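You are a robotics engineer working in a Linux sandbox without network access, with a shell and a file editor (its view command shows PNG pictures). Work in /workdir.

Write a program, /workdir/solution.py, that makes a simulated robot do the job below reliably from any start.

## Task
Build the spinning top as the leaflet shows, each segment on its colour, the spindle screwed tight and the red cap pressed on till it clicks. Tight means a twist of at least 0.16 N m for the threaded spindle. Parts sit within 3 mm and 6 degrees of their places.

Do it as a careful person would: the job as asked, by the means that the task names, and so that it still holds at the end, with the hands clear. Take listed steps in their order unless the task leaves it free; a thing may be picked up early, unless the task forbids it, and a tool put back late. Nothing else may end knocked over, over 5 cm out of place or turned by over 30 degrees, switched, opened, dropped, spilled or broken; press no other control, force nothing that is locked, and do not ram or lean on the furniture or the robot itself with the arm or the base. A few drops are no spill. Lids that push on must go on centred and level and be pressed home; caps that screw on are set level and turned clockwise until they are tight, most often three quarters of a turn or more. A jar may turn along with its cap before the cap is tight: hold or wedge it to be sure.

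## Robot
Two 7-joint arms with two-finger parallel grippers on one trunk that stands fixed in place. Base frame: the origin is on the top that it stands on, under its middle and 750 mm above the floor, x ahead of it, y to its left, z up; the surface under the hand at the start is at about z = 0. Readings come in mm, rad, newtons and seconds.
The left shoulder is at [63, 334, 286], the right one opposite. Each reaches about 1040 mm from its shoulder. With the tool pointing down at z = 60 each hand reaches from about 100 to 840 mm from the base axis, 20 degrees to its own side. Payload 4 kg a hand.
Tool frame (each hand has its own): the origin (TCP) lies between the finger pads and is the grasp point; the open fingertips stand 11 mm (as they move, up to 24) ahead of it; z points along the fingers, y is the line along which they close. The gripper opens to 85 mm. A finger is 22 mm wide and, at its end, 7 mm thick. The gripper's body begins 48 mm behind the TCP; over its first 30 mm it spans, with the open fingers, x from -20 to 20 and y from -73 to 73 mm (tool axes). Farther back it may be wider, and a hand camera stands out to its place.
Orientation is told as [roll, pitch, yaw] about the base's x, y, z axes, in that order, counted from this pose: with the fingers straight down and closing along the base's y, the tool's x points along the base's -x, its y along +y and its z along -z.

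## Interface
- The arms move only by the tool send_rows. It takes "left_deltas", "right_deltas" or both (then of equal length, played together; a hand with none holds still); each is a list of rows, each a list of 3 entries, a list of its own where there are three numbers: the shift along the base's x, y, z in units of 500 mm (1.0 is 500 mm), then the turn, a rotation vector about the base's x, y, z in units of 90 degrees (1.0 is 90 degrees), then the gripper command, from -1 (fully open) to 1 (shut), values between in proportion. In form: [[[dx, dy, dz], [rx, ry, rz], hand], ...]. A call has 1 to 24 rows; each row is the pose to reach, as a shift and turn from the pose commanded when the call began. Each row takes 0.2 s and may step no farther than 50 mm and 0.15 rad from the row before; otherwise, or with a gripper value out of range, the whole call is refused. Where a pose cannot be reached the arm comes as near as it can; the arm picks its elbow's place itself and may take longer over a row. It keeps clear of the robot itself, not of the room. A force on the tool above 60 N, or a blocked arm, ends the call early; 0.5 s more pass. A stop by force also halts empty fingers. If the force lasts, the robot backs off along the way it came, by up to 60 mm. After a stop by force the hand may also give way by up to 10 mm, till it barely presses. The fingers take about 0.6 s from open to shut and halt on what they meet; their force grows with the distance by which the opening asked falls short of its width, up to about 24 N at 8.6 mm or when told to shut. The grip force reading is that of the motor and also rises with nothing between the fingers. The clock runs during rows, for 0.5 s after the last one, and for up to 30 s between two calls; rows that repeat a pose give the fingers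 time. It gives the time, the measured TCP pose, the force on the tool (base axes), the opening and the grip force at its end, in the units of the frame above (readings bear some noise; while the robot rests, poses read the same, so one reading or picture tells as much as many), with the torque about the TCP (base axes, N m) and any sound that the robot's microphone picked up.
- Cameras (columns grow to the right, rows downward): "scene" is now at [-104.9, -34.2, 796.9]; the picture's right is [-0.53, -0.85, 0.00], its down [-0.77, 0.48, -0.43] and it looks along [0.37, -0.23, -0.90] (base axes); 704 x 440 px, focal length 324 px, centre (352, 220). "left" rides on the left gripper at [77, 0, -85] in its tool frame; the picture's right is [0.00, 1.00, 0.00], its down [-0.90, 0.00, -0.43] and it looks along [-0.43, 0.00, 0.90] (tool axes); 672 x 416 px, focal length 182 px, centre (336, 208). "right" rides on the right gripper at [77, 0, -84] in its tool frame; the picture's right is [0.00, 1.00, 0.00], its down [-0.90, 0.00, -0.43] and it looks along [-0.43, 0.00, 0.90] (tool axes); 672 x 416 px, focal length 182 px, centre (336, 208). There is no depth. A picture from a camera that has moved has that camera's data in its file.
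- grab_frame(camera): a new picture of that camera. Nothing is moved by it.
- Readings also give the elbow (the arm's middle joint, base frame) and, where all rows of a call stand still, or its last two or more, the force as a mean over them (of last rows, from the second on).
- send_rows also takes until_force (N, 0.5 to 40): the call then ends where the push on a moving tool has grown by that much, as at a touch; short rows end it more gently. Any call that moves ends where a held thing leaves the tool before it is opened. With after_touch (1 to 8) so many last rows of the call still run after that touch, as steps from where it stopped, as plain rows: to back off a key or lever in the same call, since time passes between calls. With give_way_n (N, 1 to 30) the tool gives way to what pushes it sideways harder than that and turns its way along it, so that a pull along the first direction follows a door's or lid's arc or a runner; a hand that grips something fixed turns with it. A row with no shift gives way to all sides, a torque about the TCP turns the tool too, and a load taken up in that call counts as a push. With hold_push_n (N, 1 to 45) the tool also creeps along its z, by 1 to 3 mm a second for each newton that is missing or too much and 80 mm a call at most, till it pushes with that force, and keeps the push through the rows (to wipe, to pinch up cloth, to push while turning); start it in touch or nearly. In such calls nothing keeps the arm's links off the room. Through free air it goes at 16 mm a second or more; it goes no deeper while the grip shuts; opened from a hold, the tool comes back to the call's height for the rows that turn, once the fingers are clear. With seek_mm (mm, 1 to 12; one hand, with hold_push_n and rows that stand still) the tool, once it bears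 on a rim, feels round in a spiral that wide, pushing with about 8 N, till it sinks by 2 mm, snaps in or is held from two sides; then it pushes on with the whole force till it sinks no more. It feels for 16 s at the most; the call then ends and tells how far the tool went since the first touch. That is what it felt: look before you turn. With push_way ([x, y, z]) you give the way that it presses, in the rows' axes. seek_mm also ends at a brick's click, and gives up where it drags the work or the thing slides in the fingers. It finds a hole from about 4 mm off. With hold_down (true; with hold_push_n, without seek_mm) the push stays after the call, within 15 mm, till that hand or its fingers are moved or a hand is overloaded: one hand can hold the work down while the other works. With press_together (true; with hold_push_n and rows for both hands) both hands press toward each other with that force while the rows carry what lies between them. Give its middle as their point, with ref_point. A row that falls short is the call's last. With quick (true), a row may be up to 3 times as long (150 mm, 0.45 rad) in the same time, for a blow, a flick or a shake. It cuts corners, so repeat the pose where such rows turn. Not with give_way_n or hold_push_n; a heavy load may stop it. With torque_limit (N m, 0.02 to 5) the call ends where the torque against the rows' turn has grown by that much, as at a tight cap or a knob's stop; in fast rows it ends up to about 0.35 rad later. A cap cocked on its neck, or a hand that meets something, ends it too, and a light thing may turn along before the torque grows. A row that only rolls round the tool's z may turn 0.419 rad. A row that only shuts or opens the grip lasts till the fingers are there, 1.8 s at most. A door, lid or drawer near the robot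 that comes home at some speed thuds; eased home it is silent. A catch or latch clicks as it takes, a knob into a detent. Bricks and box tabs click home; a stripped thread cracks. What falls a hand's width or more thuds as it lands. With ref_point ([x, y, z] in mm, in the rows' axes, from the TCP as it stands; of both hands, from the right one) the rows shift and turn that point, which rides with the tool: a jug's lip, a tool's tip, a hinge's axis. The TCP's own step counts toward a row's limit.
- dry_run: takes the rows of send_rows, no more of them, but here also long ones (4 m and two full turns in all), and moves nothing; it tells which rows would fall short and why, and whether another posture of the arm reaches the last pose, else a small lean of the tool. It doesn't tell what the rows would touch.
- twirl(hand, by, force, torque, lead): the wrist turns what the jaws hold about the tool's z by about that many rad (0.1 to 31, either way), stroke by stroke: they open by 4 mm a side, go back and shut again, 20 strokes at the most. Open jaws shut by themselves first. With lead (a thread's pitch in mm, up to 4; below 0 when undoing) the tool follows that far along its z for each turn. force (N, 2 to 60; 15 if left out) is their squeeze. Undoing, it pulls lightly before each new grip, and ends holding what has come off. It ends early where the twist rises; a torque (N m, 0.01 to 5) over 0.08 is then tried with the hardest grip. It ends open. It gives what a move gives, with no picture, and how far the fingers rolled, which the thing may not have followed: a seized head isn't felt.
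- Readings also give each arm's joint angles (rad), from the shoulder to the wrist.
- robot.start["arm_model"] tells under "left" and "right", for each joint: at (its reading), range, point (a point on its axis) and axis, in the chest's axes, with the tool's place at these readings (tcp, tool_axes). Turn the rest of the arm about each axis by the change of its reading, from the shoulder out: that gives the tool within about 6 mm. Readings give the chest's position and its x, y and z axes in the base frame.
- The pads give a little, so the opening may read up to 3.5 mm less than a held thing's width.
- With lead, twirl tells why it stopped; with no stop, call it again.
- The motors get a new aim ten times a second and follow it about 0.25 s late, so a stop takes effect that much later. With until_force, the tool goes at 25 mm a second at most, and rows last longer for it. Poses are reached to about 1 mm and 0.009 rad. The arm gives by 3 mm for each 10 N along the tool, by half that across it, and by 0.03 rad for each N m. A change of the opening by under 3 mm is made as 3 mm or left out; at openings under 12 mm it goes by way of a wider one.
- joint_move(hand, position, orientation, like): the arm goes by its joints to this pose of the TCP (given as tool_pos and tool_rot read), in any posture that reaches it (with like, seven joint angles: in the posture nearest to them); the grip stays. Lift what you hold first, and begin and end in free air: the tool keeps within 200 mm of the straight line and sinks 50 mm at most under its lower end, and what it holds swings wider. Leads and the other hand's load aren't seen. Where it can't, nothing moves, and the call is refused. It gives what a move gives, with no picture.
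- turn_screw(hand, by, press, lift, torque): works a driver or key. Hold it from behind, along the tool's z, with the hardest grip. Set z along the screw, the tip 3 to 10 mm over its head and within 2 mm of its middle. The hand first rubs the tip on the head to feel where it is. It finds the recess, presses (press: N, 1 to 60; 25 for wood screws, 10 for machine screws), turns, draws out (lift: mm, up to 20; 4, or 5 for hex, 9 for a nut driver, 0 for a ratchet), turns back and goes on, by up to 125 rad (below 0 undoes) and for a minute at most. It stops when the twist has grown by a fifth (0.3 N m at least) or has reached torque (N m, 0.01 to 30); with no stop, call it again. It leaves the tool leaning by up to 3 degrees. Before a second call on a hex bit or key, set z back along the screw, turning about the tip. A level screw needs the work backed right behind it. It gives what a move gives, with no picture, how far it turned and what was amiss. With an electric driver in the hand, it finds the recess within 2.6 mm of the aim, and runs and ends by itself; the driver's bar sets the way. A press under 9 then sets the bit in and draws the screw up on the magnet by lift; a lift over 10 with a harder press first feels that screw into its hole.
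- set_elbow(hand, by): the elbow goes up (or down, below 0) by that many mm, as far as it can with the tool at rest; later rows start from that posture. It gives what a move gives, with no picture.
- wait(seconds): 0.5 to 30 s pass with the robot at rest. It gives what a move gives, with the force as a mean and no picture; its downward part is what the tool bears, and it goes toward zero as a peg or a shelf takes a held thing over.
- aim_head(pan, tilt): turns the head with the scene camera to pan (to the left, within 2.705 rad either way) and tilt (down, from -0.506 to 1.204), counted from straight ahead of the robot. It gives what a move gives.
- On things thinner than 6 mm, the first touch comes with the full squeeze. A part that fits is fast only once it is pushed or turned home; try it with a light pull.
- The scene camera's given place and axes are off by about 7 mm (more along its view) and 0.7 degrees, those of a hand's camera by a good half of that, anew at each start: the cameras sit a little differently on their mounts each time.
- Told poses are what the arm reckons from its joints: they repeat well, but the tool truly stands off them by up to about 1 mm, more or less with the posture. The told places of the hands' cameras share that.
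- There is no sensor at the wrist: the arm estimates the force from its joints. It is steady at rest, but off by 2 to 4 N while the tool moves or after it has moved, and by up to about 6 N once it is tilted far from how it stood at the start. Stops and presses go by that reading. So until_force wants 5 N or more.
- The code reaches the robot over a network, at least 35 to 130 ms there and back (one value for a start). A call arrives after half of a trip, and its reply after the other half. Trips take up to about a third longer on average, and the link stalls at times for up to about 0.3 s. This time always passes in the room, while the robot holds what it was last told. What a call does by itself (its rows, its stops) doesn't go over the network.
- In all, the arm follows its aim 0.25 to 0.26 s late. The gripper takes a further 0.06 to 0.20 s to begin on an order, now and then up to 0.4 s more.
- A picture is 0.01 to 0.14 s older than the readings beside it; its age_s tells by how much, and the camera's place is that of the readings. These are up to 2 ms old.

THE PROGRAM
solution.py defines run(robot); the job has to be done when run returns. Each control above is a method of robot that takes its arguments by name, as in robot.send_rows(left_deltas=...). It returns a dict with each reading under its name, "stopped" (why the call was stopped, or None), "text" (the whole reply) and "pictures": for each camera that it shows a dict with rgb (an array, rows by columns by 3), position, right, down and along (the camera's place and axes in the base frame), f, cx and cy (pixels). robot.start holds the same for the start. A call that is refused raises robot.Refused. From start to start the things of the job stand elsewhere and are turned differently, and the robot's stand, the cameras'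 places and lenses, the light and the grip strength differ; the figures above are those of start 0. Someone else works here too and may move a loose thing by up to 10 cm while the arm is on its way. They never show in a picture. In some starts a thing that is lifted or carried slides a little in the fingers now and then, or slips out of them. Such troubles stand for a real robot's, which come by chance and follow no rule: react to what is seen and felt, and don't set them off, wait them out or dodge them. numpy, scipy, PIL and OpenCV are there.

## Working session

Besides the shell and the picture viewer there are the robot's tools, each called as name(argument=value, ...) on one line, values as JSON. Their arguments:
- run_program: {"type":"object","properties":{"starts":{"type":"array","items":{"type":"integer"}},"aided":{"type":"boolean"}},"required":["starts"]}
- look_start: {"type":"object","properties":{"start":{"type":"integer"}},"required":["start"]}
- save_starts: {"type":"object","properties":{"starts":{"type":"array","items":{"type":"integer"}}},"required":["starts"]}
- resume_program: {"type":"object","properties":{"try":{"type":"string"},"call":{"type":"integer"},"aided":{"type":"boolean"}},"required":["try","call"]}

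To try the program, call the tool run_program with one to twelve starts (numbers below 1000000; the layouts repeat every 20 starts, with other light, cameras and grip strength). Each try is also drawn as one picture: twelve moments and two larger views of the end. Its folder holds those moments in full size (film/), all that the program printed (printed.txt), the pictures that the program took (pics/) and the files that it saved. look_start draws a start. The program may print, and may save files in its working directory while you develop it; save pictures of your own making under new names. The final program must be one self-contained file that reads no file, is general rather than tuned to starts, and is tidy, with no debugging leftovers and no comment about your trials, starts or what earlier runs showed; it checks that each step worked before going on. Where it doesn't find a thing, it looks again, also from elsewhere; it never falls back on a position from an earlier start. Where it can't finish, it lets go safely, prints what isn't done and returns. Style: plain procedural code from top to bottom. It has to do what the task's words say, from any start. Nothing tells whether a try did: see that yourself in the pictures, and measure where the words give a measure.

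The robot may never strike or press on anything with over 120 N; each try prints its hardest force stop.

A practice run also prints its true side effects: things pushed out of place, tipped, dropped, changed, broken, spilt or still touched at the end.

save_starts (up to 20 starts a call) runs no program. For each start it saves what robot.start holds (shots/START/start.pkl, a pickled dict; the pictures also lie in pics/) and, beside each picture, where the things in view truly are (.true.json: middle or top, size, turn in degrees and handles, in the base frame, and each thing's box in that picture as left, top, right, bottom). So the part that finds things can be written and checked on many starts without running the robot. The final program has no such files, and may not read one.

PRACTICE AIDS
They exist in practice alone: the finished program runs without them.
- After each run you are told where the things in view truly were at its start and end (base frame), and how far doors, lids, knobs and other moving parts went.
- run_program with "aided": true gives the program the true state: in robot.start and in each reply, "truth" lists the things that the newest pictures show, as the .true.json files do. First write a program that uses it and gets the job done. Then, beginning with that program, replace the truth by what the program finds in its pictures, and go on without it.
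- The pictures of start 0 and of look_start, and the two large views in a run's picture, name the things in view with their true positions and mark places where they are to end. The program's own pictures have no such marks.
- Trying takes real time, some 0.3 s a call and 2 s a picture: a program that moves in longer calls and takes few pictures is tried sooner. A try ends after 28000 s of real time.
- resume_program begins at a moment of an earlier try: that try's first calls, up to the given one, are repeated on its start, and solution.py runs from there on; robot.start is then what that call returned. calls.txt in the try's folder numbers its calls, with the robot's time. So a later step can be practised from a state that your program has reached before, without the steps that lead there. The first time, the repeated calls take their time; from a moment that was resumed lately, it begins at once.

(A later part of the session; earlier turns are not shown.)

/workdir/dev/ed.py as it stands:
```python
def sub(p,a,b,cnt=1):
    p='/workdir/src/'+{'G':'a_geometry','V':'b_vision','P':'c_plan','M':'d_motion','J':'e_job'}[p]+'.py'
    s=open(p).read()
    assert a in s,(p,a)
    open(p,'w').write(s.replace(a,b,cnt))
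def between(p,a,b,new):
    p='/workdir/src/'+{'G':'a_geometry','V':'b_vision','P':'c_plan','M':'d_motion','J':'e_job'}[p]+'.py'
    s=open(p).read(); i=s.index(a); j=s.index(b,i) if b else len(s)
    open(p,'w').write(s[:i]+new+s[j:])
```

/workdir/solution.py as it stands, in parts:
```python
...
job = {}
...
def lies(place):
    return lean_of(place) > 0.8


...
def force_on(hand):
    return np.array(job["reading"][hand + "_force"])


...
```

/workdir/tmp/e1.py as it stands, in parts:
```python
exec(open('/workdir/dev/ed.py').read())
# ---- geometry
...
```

```bash
cd /workdir && sed -n 860,1260p solution.py
```

```text
    links = [(0, s * y, z, r) for s in (-1, 1) for y, z, r in (
        (half + 13, tip - 40, 15), (half + 22, tip - 54, 13), (45 + half / 2.1, -55, 14),
        (54 + half / 5, -80, 14), (20, -70, 25))]
    rest = [(0, 0, z, 46) for z in range(-95, -340, -35)]
    rest += [(80, -12, -97, 28), (80, 12, -97, 28), (50, 0, -120, 28), (55, -25, -175, 34), (55, 25, -175, 34)]
    return np.vstack([pads, links, rest])


def gap_to_column(out, over):
    """Distance from a column, of points that lie so far out from its side and so far over its top."""
    return np.hypot(np.maximum(out, 0), np.maximum(over, 0)) + np.minimum(np.maximum(out, over), 0)


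def gap_to_cylinder(points, centre, radius, top):
    return gap_to_column(np.linalg.norm(points[..., :2] - centre[:2], axis=-1) - radius, points[..., 2] - top)


def footprint(name, place):
    """Upright cylinders (centre, radius, top) that hold a part."""
    if name in SEGMENTS and lean_of(place) < 0.1:
        return [(apply(place, (0, y, 0)), r, place[2, 3] + top)
                for y, r, top in ((-26, 16, 8), (0, 24, 8), (26, 16, 8), (0, 6, 21))]
    if name == "spindle" and 1.7 < lean_of(place) < 1.8:
        return [(apply(place, (0, 0, z)), r, top) for z, r, top in ((7, 16, 28), (30, 12, 16), (54, 12, 12))]
    pieces = [apply(place, piece) for piece in SHAPE[name]]
    return [(p.mean(0), np.linalg.norm((p - p.mean(0))[:, :2], axis=1).max(), p[:, 2].max()) for p in pieces]


def gaps_to_top(points, margin):
    """Distances of points from the stand and from what is built of the top, with a margin or closely."""
    body = job["body"]["scene"]
    local, z = (points - body[:3, 3]) @ body[:3, :3], points[..., 2]
    plate = abs(local[..., :2]).max(-1) - 60
    if margin:
        return [np.maximum(plate, z - 13), gap_to_cylinder(points, body[:3, 3], 58, 88),
                gap_to_cylinder(points, body[:3, 3], 15, job["top"])]
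    rim = (local @ turn_z(PI / 6) @ ring(1, 0, 6).T).max(-1) - RIM_RADIUS * np.cos(PI / 6)
    cylinders = [(body[:3, 3], 5, POST_Z)] + [c for name, place in job["built"].items() for c in footprint(name, place)]
    return [np.maximum(plate, z - 6.5), gap_to_column(rim - 3, z - FLOOR_Z), gap_to_column(abs(rim) - 3, z - RIM_Z)] + \
        [gap_to_cylinder(points, *cylinder) for cylinder in cylinders]


def gap_to_room(points, skip=()):
    """Distance of points from the walls, the leaflet, the top on its stand and the loose parts.

    skip may name parts, the "body", or the "margin" that is kept round it.
    """
    _, front, right, left = job["mat"]
    gaps = [front - 20 - points[..., 0], left - 20 - points[..., 1],
            np.maximum(points[..., 1] - right, points[..., 2] - 220)]
    x, y, yaw = job["leaflet"]
    local = (points - (x, y, 0)) @ turn_z(yaw)
    slope = np.arctan2(LEAFLET_HEIGHT, LEAFLET_DEPTH)
    face = local[..., 2] * np.cos(slope) - (local[..., 0] + LEAFLET_DEPTH / 2) * np.sin(slope)
    gaps.append(np.max([face, abs(local[..., 1]) - LEAFLET_WIDTH / 2, local[..., 2] - LEAFLET_HEIGHT,
                        -local[..., 0] - LEAFLET_DEPTH / 2], axis=0) - 10)
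    cylinders = [c for name, place in job["things"].items() if name not in skip for c in footprint(name, place)]
    gaps += [gap_to_cylinder(points, centre, radius + 4, top) for centre, radius, top in cylinders]
    if "body" not in skip:
        gaps += gaps_to_top(points, "margin" not in skip)
    return np.min(gaps, axis=0)


def gap_to_robot(points, capsules):
    return np.min([distance_to_line(points, a, b) - radius for a, b, radius in capsules], axis=0)


def clearance(hand, poses, opening, skip=(), load=None):
    """For each pose: the least gap round the hand and its load, and the arm's joint angles."""
    tools = np.array([pose_frame(pose) for pose in poses])
    balls = hand_balls(opening)
    if load is not None:
        balls = np.vstack([np.c_[load, np.zeros(len(load))], balls])
    points = np.einsum("nij,kj->nki", tools[:, :3, :3], balls[:, :3]) + tools[:, None, :3, 3]
    others = job["parked"][other(hand)] + MAST
    own = [(shoulder(hand) * (1, 1, 0), shoulder(hand), 52)]
    gaps = np.minimum(gap_to_room(points, skip), gap_to_robot(points, others + own))
    over_table = np.where(balls[:, 3] > 0, points[..., 2] - 4, np.where(points[..., 2] > -1.5, np.inf, -1))
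    gaps = (np.minimum(gaps, over_table) - balls[:, 3]).min(1)
    angles, elbow, wrist = postures(hand, poses)
    links = np.concatenate([np.linspace(elbow, wrist, 6, axis=1),
                            np.linspace(0.6 * elbow + 0.4 * shoulder(hand), elbow, 3, axis=1)], axis=1)
    return np.minimum(gaps, np.minimum(gap_to_robot(links, others) - 35, gap_to_room(links) - 60).min(1)), angles


def pose_costs(hand, poses, opening, skip=(), load=None):
    """How awkward each pose is; infinite where it cannot be taken."""
    gaps, angles = clearance(hand, poses, opening, skip, load)
    room = joint_room(angles)
    cost = 3 * np.clip(1 - gaps / 30, 0, 1) ** 2 + 2 * np.clip(1 - room / 0.35, 0, 1) ** 2 + 0.2 * angles[:, 4] ** 2
    return np.where((gaps > 0) & (room > 0), cost, np.inf)


def column_costs(hand, poses, opening, skip=(), load=None, heights=(0, 30, 70)):
    """The same for coming straight down into each pose."""
    return np.max([pose_costs(hand, raised(np.array(poses), by), opening, skip, load) for by in heights], axis=0)


def steps_between(a, b, pivot=None):
    """Poses in small steps from a to b: straight, or swinging round a pivot."""
    length = np.linalg.norm(b[:3] - a[:3])
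    if pivot is not None:
        spokes = np.array([a[:2], b[:2]]) - pivot[:2]
        angles, radii = bearing(spokes.T), np.linalg.norm(spokes, axis=1)
        length = max(1.25 * length, radii.max() * abs(angles[1] - angles[0]))
    count = int(np.ceil(max(length / 30, np.linalg.norm(b[3:] - a[3:]) / 0.11, 1e-9)))
    poses = np.linspace(a, b, count + 1)
    if pivot is not None:
        angle, radius = np.linspace(*angles, count + 1), np.linspace(*radii, count + 1)
        poses[:, :2] = pivot[:2] + radius[:, None] * np.c_[np.cos(angle), np.sin(angle)]
    return poses[1:]


def routes(hand, start, goal, opening, skip=(), load=None):
    """Clear ways from pose to pose (up, across, down), the lowest and shortest first."""
    ends, end_angles = clearance(hand, [start, goal], opening, skip, load)
    if ends[1] < -3:
        return
    least_room = min(0.0, joint_room(end_angles).min()) - 0.02
    unwinds = SIDE[hand] * (end_angles[0, 6] - end_angles[1, 6] + end_angles[0, 0] - end_angles[1, 0])
    turn = wrap(goal[3] - start[3] - unwinds)
    turns = [unwinds + turn] + [unwinds + turn - np.sign(turn) * 2 * PI] * int(abs(turn) > 1)
    for wanted, height in [(14, z) for z in (0, 110, 160, 220, 290, 370)] + [(2, z) for z in (160, 220, 290)]:
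        for turn in turns:
            end = np.r_[goal[:3], start[3] + turn, goal[4]]
            a, b = (np.r_[pose[:2], max(pose[2], height), pose[3:]] for pose in (start, end))
            via = np.r_[320.0, 150.0 * SIDE[hand], max(a[2], b[2]), (a[3] + b[3]) / 2, 0]
            for across in ([steps_between(a, b)], [steps_between(a, b, shoulder(hand))],
                           [steps_between(a, via, shoulder(hand)), steps_between(via, b, shoulder(hand))]):
                path = np.vstack([steps_between(start, a)] + across + [steps_between(b, end)])
                gaps, angles = clearance(hand, path, opening, skip, load)
                if gaps.min() > min(wanted, ends.min() - 1) and joint_room(angles).min() > least_room and \
                        abs(np.diff(np.r_[end_angles[0, 6], angles[:, 6]])).max() < 1:
                    yield path

# How each part is held: the width between the pads, the height on its axis that they aim at,
# and the height that they stay above while it stands.
GRIP = {colour: (12.0, 15.0, 9.5) for colour in SEGMENTS}
GRIP.update(ballast=(18.0, 19.0, 10.0), lid=(24.6, 30.0, 23.0), spindle=(26.0, 9.0, 3.5),
            sleeve=(22.0, 27.0, 14.0), cap=(26.0, 9.0, 3.0))
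GRIP_LYING = {"ballast": (43.8, 3.0, 7.0), "spindle": (9.2, 33.0, 2.0), "sleeve": (22.0, 19.0, 2.5), "cap": (26.0, 8.0, 2.5)}
# A segment that lies on its knob is held by its faces if it is steep, and else by two edges.
GRIP_FACES, GRIP_EDGES = (24.0, 4.0, 23.0), (41.0, 4.0, 2.5)
# A lid that lies on its boss is held by its wall, so far from its axis.
GRIP_WALL, WALL_RADIUS = (6.0, 10.0, 20.0), 47.5
SPARE = 16.0
HOVER = 14.0


def grip_of(name, place):
    if name in SEGMENTS and lean_of(place) > 1.9:
        return GRIP_FACES if lean_of(place) < 2.3 else GRIP_EDGES
    if name == "lid" and lean_of(place) > 2:
        return GRIP_WALL
    return GRIP_LYING[name] if name in GRIP_LYING and lies(place) else GRIP[name]


def grasp_pose(name, place, turn, pitch):
    """The pose that holds a part, with the heading turned so much from the part's own."""
    width, aim, floor = grip_of(name, place)
    heading, point = heading_of(place) + turn, apply(place, (0, 0, aim))
    across, aside, back = (turn_z(heading) @ turn_y(pitch)).T
    point = point + aside * WALL_RADIUS * (grip_of(name, place) is GRIP_WALL)
    if grip_of(name, place) is GRIP[name]:
        sine, cosine = across @ place[:3, 2], max(back @ place[:3, 2], 0.05)
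        depth = max((aim - floor - 11 * abs(sine)) / cosine, 4.0)
        point = point + across * (11 * abs(sine) + depth * cosine - aim + floor) * sine / (sine ** 2 + 1e-6)
    else:
        depth = min((point[2] - floor - 11 * abs(np.sin(pitch))) / np.cos(pitch), 6.0 if askew(name, place) else 16.0)
    return np.r_[point - back * (depth - fingertip(width)), heading, pitch]


def load_points(name, held):
    """Points on a held part, in the tool frame."""
    return apply(held, np.vstack([piece[::3] if len(piece) > 12 else piece for piece in SHAPE[name]]))


def seat_frames(hand, name):
    """The frames that a part may have on the top, at height 0."""
    body = job["body"][hand]
    if name in SEGMENTS:
        return [body @ frame(axes=turn_z(SEGMENTS.index(name) * 2 * PI / 3)) @ frame((SEGMENT_SEAT, 0, 0))]
    return [body @ frame(axes=turn_z(turn)) for turn in (HEADINGS[::4] if name == "lid" else HEADINGS)]

# The height of each part's underside when it is home.
SEAT_Z = dict({colour: 64.0 for colour in SEGMENTS}, ballast=55.0, lid=68.0, spindle=104.0, sleeve=120.0, cap=161.5)
# Where the spindle meets its thread and the cap its catch.
LANDING_Z = dict(SEAT_Z, spindle=111.3, cap=163.5)
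STROKE = 2.65


def easy_seats(hand, name, held):
    """A part's seats that a hand holding it so can come down on, as (cost, frame), the easiest first."""
    seats = [frame(UP * SEAT_Z[name]) @ seat for seat in seat_frames(hand, name)]
    poses = np.array([pose_of(seat @ np.linalg.inv(held)) for seat in seats])
    rise = job["top"] + HOVER - SEAT_Z[name]
    costs = column_costs(hand, poses, GRIP[name][0] + SPARE, ("body", name), heights=(0, rise))
    costs = costs + 0.05 * abs(postures(hand, poses)[0][:, 6])
    if name == "spindle":
        swings = [pose_costs(hand, poses - (0, 0, 0, swing, 0), 45, ("body", name)) for swing in np.linspace(0, STROKE, 9)]
        costs = costs + np.minimum(swings, 6).max(0)
    return [(costs[i], seats[i]) for i in np.argsort(costs) if np.isfinite(costs[i])]


def closing_turns(name, place):
    """The turns from a leaning part's own heading at which the jaws meet it squarely."""
    if grip_of(name, place) is GRIP_FACES:
        return [PI / 2]
    if grip_of(name, place) is GRIP_EDGES:
        pairs = [place[:3, :3] @ turn_z(side * PI / 6) for side in (-1, 1)]
        return [bearing(pair[:, 1]) - heading_of(place) for pair in pairs
                if abs(turn_z(bearing(pair[:, 1]))[:, 1] @ pair[:, 0]) > 0.83]
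    return [0.0] if abs(place[2, 2]) < 0.95 else HEADINGS[:12]


def ways_to_take(name, place):
    """Ways to take a part as (turn, pitch, pitch at which it is set down again or None to fit it at once).

    A leaning part is swung upright, a cap on its head is first laid on its side, a lid on its boss is
    swung so far that it tips over by itself, and any may be just moved.
    """
    if grip_of(name, place) is GRIP_WALL:
        return [(turn, *np.radians(pitches)) for turn in HEADINGS[::4] for pitches in ((-50, 70), (0, 0), (25, 25))]
    if lean_of(place) < 0.08:
        turns = HEADINGS[::4] if name == "lid" else HEADINGS
        exact = [side + d for side in (0, PI) for d in (0, -0.3, 0.3)] if name in SEGMENTS else turns
        return [(turn, 0.0, None) for turn in exact if not askew(name, place)] + \
            [(turn, p, p) for turn in turns for p in np.radians((-45, -38, -30, -20, -10, 0, 10, 20, 30, 38, 45))]
    ways = []
    for turn in [turn + side for turn in closing_turns(name, place) for side in (0, PI)]:
        axis = turn_z(-heading_of(place) - turn) @ place[:3, 2]
        lean = np.arctan2(axis[0], axis[2])
        swing = lean - np.sign(lean) * PI / 2 if name == "cap" and abs(lean) > 2.3 else np.clip(lean, -1.75, 1.75)
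        swings = [swing, -swing] if name == "sleeve" and abs(abs(lean) - PI / 2) < 0.1 or abs(lean) > 3.1 else [swing]
        if grip_of(name, place) is not GRIP_FACES:
            ways += [(turn, end + s, end) for s in swings for end in np.radians(np.arange(-50, 71, 5)) if -0.88 < end + s < 1.23]
        over_plate = name in SEGMENTS and grip_of(name, place) is GRIP[name]
        ways += [(turn, p, p) for p in np.radians(np.arange(-30, 61, 15)) if lies(place) and not (over_plate and p * lean < 0)]
    return ways


def failures(name, hand, heading):
    """How often a hand has failed at a part with about this heading."""
    return sum(n == name and h == hand and abs(wrap(t - heading)) < 0.6 for n, h, t in job["failed"])


def grasp_options(name, place, onward=False):
    """Ways to take a part as (cost, hand, turn, pitch, release), the best first; onward leaves out mere moves."""
    ways = [(turn, pitch, release) for turn, pitch, release in ways_to_take(name, place) if not onward or release != pitch]
    if not ways:
        return []
    poses = np.array([grasp_pose(name, place, turn, pitch) for turn, pitch, _ in ways])
    options, skip = [], (name, "margin") if askew(name, place) else (name,)
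    for hand in job["hands"]:
        costs = column_costs(hand, poses, grip_of(name, place)[0] + SPARE, skip)
        costs += np.linalg.norm(poses[:, :2] - shoulder(hand)[:2], axis=1) / 800
        seat_cost = None
        for cost, pose, (turn, pitch, release) in zip(costs, poses, ways):
            if not np.isfinite(cost):
                continue
            if release is None:
                if seat_cost is None or name in SEGMENTS:
                    seats = easy_seats(hand, name, np.linalg.inv(pose_frame(pose)) @ place)
                    seat_cost = seats[0][0] if seats else np.inf
                cost += seat_cost + (abs(np.sin(turn)) * 2 if name in SEGMENTS else 0)
            elif release == pitch:
                cost += 5 + 3 * pitch ** 2
            else:
                cost += 0.3 * (pitch ** 2 + release ** 2)
            if np.isfinite(cost):
                options.append((cost + 2 * failures(name, hand, pose[3]), hand, turn, pitch, release))
    return sorted(options, key=lambda option: option[0])


def on_table(name, held, pose):
    """The pose at the height at which a held part, or else the fingers, come down on the table."""
    tool = pose_frame(pose)
    part, pads = apply(tool @ held, np.vstack(SHAPE[name])), apply(tool, hand_balls(SPARE)[:36, :3])
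    return raised(pose, -min(part[:, 2].min(), pads[:, 2].min() - 1.5))


def spare_places(hand, name, held, start, pitch, width):
    """Poses that set a held part down on free mat, where it is easy to take next; the best first."""
    xs, ys = np.arange(120.0, 600, 35), np.arange(-630.0, 640, 35)
    spots = np.stack(np.meshgrid(xs, ys, [15.0]), -1).reshape(-1, 3)
    size = np.linalg.norm(np.vstack(SHAPE[name])[:, :2], axis=1).max() + 12
    room = np.minimum(gap_to_room(spots, (name,)), gap_to_robot(spots, MAST) - 60) - size
    away = {side: np.linalg.norm((spots - shoulder(side))[:, :2], axis=1) for side in HANDS}
    costs = 2 * np.clip(1 - room / 70, 0, 1) ** 2 + np.linalg.norm(spots[:, :2] - start[:2], axis=1) / 300
    costs[(room < 12) | (away[hand] < 290) | (away[hand] > 700) | (away[other(hand)] < 200)] = np.inf
    tool, load = pose_frame(np.r_[0, 0, 0, 0, pitch]), load_points(name, held)
    offset = np.r_[-middle_of(name, tool @ held)[:2], on_table(name, held, np.r_[0, 0, 0, 0, pitch])[2]]
    options = []
    for index in np.argsort(costs)[:np.isfinite(costs).sum()]:
        poses = np.array([np.r_[spots[index] * (1, 1, 0) + turn_z(h) @ offset, h, pitch] for h in HEADINGS])
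        totals = costs[index] + column_costs(hand, poses, width + SPARE, (name,), load)
        sweep = np.linspace(raised(poses, 60) * (1, 1, 1, 1, 0), raised(poses, 60), 10).reshape(-1, 5)
        totals[joint_room(postures(hand, sweep)[0]).reshape(10, -1).min(0) < 0] = np.inf
        options += [(totals[i], poses[i]) for i in np.argsort(totals)[:8:4] if np.isfinite(totals[i])]
        if len(options) > 80:
            break
    ranked = []
    for cost, pose in sorted(options, key=lambda option: option[0])[:60]:
        if next(routes(hand, start, raised(pose, 40), width, (name,), load), None) is not None:
            nexts = grasp_options(name, set_down(name, pose_frame(pose) @ held), onward=True)
            ranked.append((cost + (nexts[0][0] if nexts else 20), pose))
        if sum(total < cost + 1.5 for total, _ in ranked) >= 3:
            break
    return [pose for _, pose in sorted(ranked, key=lambda option: option[0])]


def lift_off(name, place):
    """The shift that takes a gripped part clear of the top and its stand."""
    spoke = (middle_of(name, place) - job["body"]["scene"][:3, 3]) * (1, 1, 0)
    if up_high(name, place):
        return UP * round(job["top"] + 10 - apply(place, np.vstack(SHAPE[name]))[:, 2].min())
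    return UP * 30 + spoke * (20 / np.linalg.norm(spoke) if np.linalg.norm(spoke) < 100 else 0)


def grasp_plans(name, place):
    """The grasp options that the hand can come to and go on from, as (hand, turn, pitch, release)."""
    width, failed = grip_of(name, place)[0], set()
    for _, hand, turn, pitch, release in grasp_options(name, place):
        pose = grasp_pose(name, place, turn, pitch)
        if (hand, pitch, release) in failed or \
                next(routes(hand, pose_now(hand), raised(pose, 70), width + SPARE), None) is None:
            continue
        held, lifted = np.linalg.inv(pose_frame(pose)) @ place, pose + np.r_[lift_off(name, place), 0, 0]
        if release is None or spare_places(hand, name, held, lifted, release, width):
            yield hand, turn, pitch, release
        else:
            failed.add((hand, pitch, release))


def push_plans(name, place):
    """Ways to push a part to freer mat with the shut fingers, as (cost, hand, first pose, shift), the best first."""
    points, middle, skip = apply(place, np.vstack(SHAPE[name])), middle_of(name, place) * (1, 1, 0), (name, "margin")
    plans = []
    for way in HEADINGS:
        along = turn_z(way)[:, 0]
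        track = points + np.array([0, 15, 35, 70])[:, None, None] * along
        room = np.minimum(gap_to_room(track + 9 * UP, skip), gap_to_robot(track, MAST) - 30).min(1)
        if room.min() < min(room[0], 0) - 4:
            continue
        tips = middle + along * (((points - middle) @ along).min() - 14)
        poses = np.array([np.r_[tips + UP * (z + 11 * abs(np.sin(pitch))), heading, pitch] for z in (3, 12)
                          for heading in (way - PI / 2, way + PI / 2) for pitch in np.radians((0, -20, 20, -40, 40))])
        poses[:, :3] -= [fingertip(0) * pose_frame(pose)[:3, 2] for pose in poses]
        for hand in job["hands"]:
            costs = np.max([column_costs(hand, poses + np.r_[along * d, 0, 0], 0, skip) for d in (0, 25, 50, 77)], axis=0)
            costs += poses[:, 2] / 10 + poses[:, 4] ** 2 + 4 * np.clip(1 - room[-1] / 60, 0, 2)
            plans += [(cost + 2 * failures(name, hand, pose[3]), hand, pose, along * 77)
                      for cost, pose in zip(costs, poses) if np.isfinite(cost)]
    return sorted(plans, key=lambda plan: plan[0])


# ---------------------------------------------------------------- moving

class Setback(Exception):
    """A step did not work; the part is looked for and tried anew."""


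def call(control, **arguments):
    try:
        job["reading"] = getattr(job["robot"], control)(**arguments)
    except job["robot"].Refused as refusal:
        raise Setback("%s was refused: %s" % (control, refusal))
    job["heard"] += str(job["reading"].get("heard", ""))
    return job["reading"]


def opening_of(hand):
    return job["reading"][hand + "_grip_width"]


def force_on(hand):
    return np.array(job["reading"][hand + "_force"])


def row(hand, shift=(0, 0, 0), turn=(0, 0, 0)):
    return [[float(v) / 500 for v in shift], [float(v) / (PI / 2) for v in turn], job["grip"][hand]]


def rows_to(hand, poses):
    """Rows through poses; their turns go on smoothly past half a circle."""
    tool, rows, last = tool_frame(hand), [], np.zeros(3)
    for goal in map(pose_frame, poses):
        turn = Rotation.from_matrix(goal[:3, :3] @ tool[:3, :3].T).as_rotvec()
        long_way = turn * (1 - 2 * PI / max(np.linalg.norm(turn), 1e-6))
        last = min(turn, long_way, key=lambda t: np.linalg.norm(t - last))
        rows.append(row(hand, goal[:3, 3] - tool[:3, 3], last))
    return rows


def send(hand, rows, **options):
    """Plays rows; True if they all ran. It is a setback if a held part leaves the fingers meanwhile."""
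    stopped = call("send_rows", **{hand + "_deltas": rows}, **options)["stopped"]
    if job["holding"] and (opening_of(job["holding"][0]) < 4 or "left the tool" in str(stopped)):
        name = job["holding"][1]
        lose_track(name)
        raise Setback("the %s slipped out of the fingers" % name)
```

```bash
cd /workdir && sed -n 1260,1400p solution.py
```

```text
        raise Setback("the %s slipped out of the fingers" % name)
    return not stopped


def shift(hand, by, step=20.0, **options):
    """Moves the hand in a straight line; True if nothing stopped it."""
    count = int(np.ceil(np.linalg.norm(by) / step - 1e-9))
    for done in range(0, count, 24):
        rows = [row(hand, np.asarray(by, float) * (i + 1) / count) for i in range(min(24, count - done))]
        if not send(hand, rows, **options):
            return False
    return True


def lower(hand, z, step=2.0, force=6.0):
    """Goes straight down to a height, or until the hand meets something; True if it got there."""
    return shift(hand, -UP * max(0, round(tool_frame(hand)[2, 3] - z)), step, until_force=force)


def set_grip(hand, opening):
    job["grip"][hand] = float(np.clip(1 - 2 * opening / 85, -1, 1))
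    send(hand, [row(hand)])


def trim(hand, pose):
    """Corrects the hand's pose in the whole millimetres and half degrees in which the arm aims."""
    for _ in range(3):
        tool, goal = tool_frame(hand), pose_frame(pose)
        off = goal[:3, 3] - tool[:3, 3]
        turn = Rotation.from_matrix(goal[:3, :3] @ tool[:3, :3].T).as_rotvec() / np.radians(0.5)
        off, turn = np.round(off) * (abs(off) > 0.56), np.round(turn) * (abs(turn) > 0.65) * np.radians(0.5)
        if np.linalg.norm(off) > 40 or np.linalg.norm(turn) > 0.14:
            raise Setback("the arm is not where it was sent")
        if not (off.any() or turn.any()):
            return
        send(hand, [row(hand, off, turn)])


def near(hand, pose):
    """The pose with its heading counted from the hand's present one."""
    heading = pose_now(hand)[3]
    return np.r_[pose[:3], heading + wrap(pose[3] - heading), pose[4]]


def in_reach(hand, path):
    """Whether the robot itself says that it can follow a path."""
    picked = np.unique(np.linspace(0, len(path) - 1, 24).round().astype(int))
    try:
        verdict = job["robot"].dry_run(**{hand + "_deltas": rows_to(hand, path[picked])})["text"]
        return "short" not in verdict
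    except job["robot"].Refused:
        return False


def raise_elbow(hand):
    """Brings the elbow back up where it has sagged to one side."""
    sag = postures(hand, [pose_now(hand)])[1][0, 2] - job["reading"][hand + "_elbow"][2]
    if sag > 14:
        call("set_elbow", hand=hand, by=float(sag + 5))


def follow(hand, path):
    """Goes along a path piece by piece; the pieces are short where the hand leans, as the elbow then sags fast."""
    rows = 6 if abs(path[:, 4]).max() > 0.3 else 16
    for piece in np.array_split(np.vstack([path, path[-1]]), len(path) // rows + 1):
        if not send(hand, rows_to(hand, piece)):
            raise Setback("the %s arm was stopped: %s" % (hand, job["reading"]["stopped"]))
        if np.linalg.norm(tool_frame(hand)[:3, 3] - piece[-1, :3]) > 8:
            raise Setback("the %s arm fell short" % hand)
        raise_elbow(hand)


def travel(hand, goal, skip=(), load=None, then=()):
    """Takes the hand to a pose by a clear way; then are poses that it must be able to go on to."""
    for path, _ in zip(routes(hand, pose_now(hand), goal, opening_of(hand), skip, load), range(5)):
        if in_reach(hand, np.vstack([path] + [np.tile(pose, (len(path) // 20 + 1, 1)) for pose in then])):
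            job["away"].add(hand)
            follow(hand, path)
            return True
    return False


def twisted(hand):
    """Whether the wrist has flipped into the posture that leaves the hand little room to turn."""
    angles = job["reading"][hand + "_joint angles"]
    return angles[5] < 0 or abs(wrap(angles[4])) > 2.4


def go_home(hand):
    """Goes by the joints to the waiting place, again if need be, until the arm stands there elbow up."""
    pose = home(hand)
    angles = Rotation.from_matrix(pose_frame(pose)[:3, :3] @ FINGERS_DOWN).as_euler("xyz")
    for _ in range(8):
        upright = not twisted(hand) and abs(job["reading"][hand + "_joint angles"][2]) < 0.45
        if upright and np.linalg.norm((pose_now(hand) - near(hand, pose)) * (1, 1, 1, 20, 20)) < 10:
            return True
        try:
            call("joint_move", hand=hand, position=pose[:3].tolist(), orientation=angles.tolist(),
                 like=postures(hand, [pose])[0][0].tolist())
        except Setback:
            continue
    return False


def park(hand):
    """Takes an empty hand to its waiting place."""
    if hand not in job["away"]:
        return
    if not travel(hand, home(hand)):
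        shift(hand, UP * max(0.0, home(hand)[2] - tool_frame(hand)[2, 3]), 30)
    go_home(hand)
    job["away"].discard(hand)
    job["parked"][hand] = arm_capsules(hand)


def look(camera):
    reply = job["robot"].grab_frame(camera=camera)
    return view_of(reply["pictures"][camera], camera)


# ---------------------------------------------------------------- keeping track of the parts

def settle():
    """Gives each loose part the likeliest place at which it has been sighted."""
    things = {}
    for _, name, place in sorted(job["sightings"], key=lambda sighting: -sighting[0]):
        middle = middle_of(name, place)
        taken = [np.linalg.norm((middle - middle_of(n, p))[:2]) < (58 if "lid" in (n, name) else 20)
                 for n, p in things.items()]
        wrong = [n == name and np.linalg.norm((middle - spot)[:2]) < 25 for n, spot in job["mistakes"]]
        if name in job["loose"] and name not in things and not any(taken + wrong):
            things[name] = place
    job["things"] = things


def notice(view, names=None):
    """Notes where a view shows the loose parts."""
    trust = 1.0 if view["camera"] == "scene" else 0.88
    for name in job["loose"] if names is None else names:
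        job["sightings"] += [(trust * share, name, place) for share, place in find_part(view, name)]
    settle()
```

```bash
cd /workdir && cat > dev/final.py <<'EOF'
import re, sys
lines = [l for l in open('/workdir/tmp/all.py').read().split('\n') if not l.endswith('# DEV')]
s = re.sub(r'\n{3,}', '\n\n', '\n'.join(lines))
s = re.sub(r'\n\n(def |class |# ---)', r'\n\n\n\1', s)
s = re.sub(r'(\n    [^\n]*)\n\n(?=[^\s])', lambda m: m.group(1) + ('\n\n\n' if in_def(m.start(), s) else '\n\n'), s) if False else s
out, indef = [], False
for line in s.split('\n'):
    if line and not line[0].isspace():
        if indef and out[-1] == '' and out[-2] != '':
            out.append('')
        indef = line.startswith(('def ', 'class '))
    out.append(line)
s = '\n'.join(out)
s = re.sub(r'(# ---[^\n]*\n(?:#[^\n]*\n)*)\n\n', r'\1\n', s)
open('/workdir/solution.py', 'w').write(s.rstrip('\n') + '\n')
EOF
sed -i '/if False else s/d' dev/final.py
cat > dev/build.sh <<'EOF'
#!/bin/bash
# dev/build.sh [final]
cd /workdir
for f in a_geometry b_vision c_plan d_motion e_job; do cat src/$f.py; [ $f != e_job ] && echo; done > tmp/all.py
if [ "$1" = final ]; then python3 dev/final.py; else cp tmp/all.py solution.py; fi
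python3 -c "import ast;ast.parse(open('/workdir/solution.py').read())" && wc -l solution.py
EOF
cp solution.py tmp/prev_final.py; dev/build.sh final; diff tmp/prev_final.py solution.py; awk 'length>125{print FILENAME": "FNR": "length}' solution.py; grep -n -i -E "DEV|truth|debug|trial|log\(|open\(|pickle|keep\(" solution.py
python3 - <<'EOF'
import ast,re,builtins
src=open('/workdir/solution.py').read()
t=ast.parse(src)
defs=[n.name for n in t.body if isinstance(n,(ast.FunctionDef,ast.ClassDef))]
for n in t.body:
    if isinstance(n,ast.Assign):
        for tg in n.targets:
            defs+= [x.id for x in ast.walk(tg) if isinstance(x,ast.Name) and isinstance(x.ctx,ast.Store)]
uses=[x.id for x in ast.walk(t) if isinstance(x,ast.Name) and isinstance(x.ctx,ast.Load)]
print('unused',[d for d in defs if d not in uses])
for f in t.body:
    if isinstance(f,ast.FunctionDef):
        st={x.id for x in ast.walk(f) if isinstance(x,ast.Name) and isinstance(x.ctx,ast.Store)}|{a.arg for x in ast.walk(f) if isinstance(x,ast.arguments) for a in x.args+([x.vararg] if x.vararg else [])+([x.kwarg] if x.kwarg else [])+x.kwonlyargs}
        ld={x.id for x in ast.walk(f) if isinstance(x,ast.Name) and isinstance(x.ctx,ast.Load)}
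        inner={x.name for x in ast.walk(f) if isinstance(x,ast.FunctionDef)}|{x.name for x in ast.walk(f) if isinstance(x,ast.ExceptHandler) and x.name}
        un=st-ld-{'_'}
        if un: print(f.name,'unused locals',un)
        und=ld-st-inner-set(defs)-set(dir(builtins))-{'np','cv2','Rotation'}
        if und: print(f.name,'undefined',und)
print(sorted(set(re.findall(r'job\["([^"]+)"\]',src))))
EOF
```

```text
1999 solution.py
94a95
> 
206a208
> 
994a997
> 
1042a1046
> 
solution.py: 1099: 129
solution.py: 1101: 127
226:# Hue ranges in the plane of log(R/G), log(B/G), with the mat's colour at the origin.
303:    logs = np.log(cv2.GaussianBlur(view["rgb"], (0, 0), 0.8) + 6)
306:    some = some[(np.hypot(spots[..., 0] - 250, spots[..., 1]) < 750) & (some[..., 1] > np.log(45))]
unused ['force_on']
['arm model', 'attempt', 'away', 'body', 'built', 'camera in tool', 'failed', 'grip', 'hands', 'heard', 'holding', 'jaw middle', 'leaflet', 'loose', 'mat', 'mishap', 'missed', 'mistakes', 'mount', 'parked', 'reading', 'robot', 'sightings', 'things', 'top', 'unsure']
```

```bash
cd /workdir && python3 - <<'EOF'
exec(open('/workdir/dev/ed.py').read())
sub('M','''def force_on(hand):
    return np.array(job["reading"][hand + "_force"])
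''','''def force_on(hand):  # DEV
    return np.array(job["reading"][hand + "_force"])  # DEV
''')
sub('P','''            ways += [(turn, end + s, end) for s in swings for end in np.radians(np.arange(-50, 71, 5)) if -0.88 < end + s < 1.23]
''','''            ways += [(turn, end + s, end) for s in swings for end in np.radians(np.arange(-50, 71, 5))
                     if -0.88 < end + s < 1.23]
''')
sub('P','''        ways += [(turn, p, p) for p in np.radians(np.arange(-30, 61, 15)) if lies(place) and not (over_plate and p * lean < 0)]
''','''        ways += [(turn, p, p) for p in np.radians(np.arange(-30, 61, 15))
                 if lies(place) and not (over_plate and p * lean < 0)]
''')
EOF
dev/build.sh final; grep -c force_on solution.py; awk 'length>120{print FNR": "length}' solution.py; cp solution.py tmp/final_ctx11a.py; md5sum solution.py
```

```text
1997 solution.py
0
354: 123
512: 123
611: 122
625: 121
643: 121
685: 121
1003: 125
1063: 123
1114: 123
1215: 122
1556: 123
1630: 121
01199c46009365ad4f6f30b0e5d47430  solution.py
```

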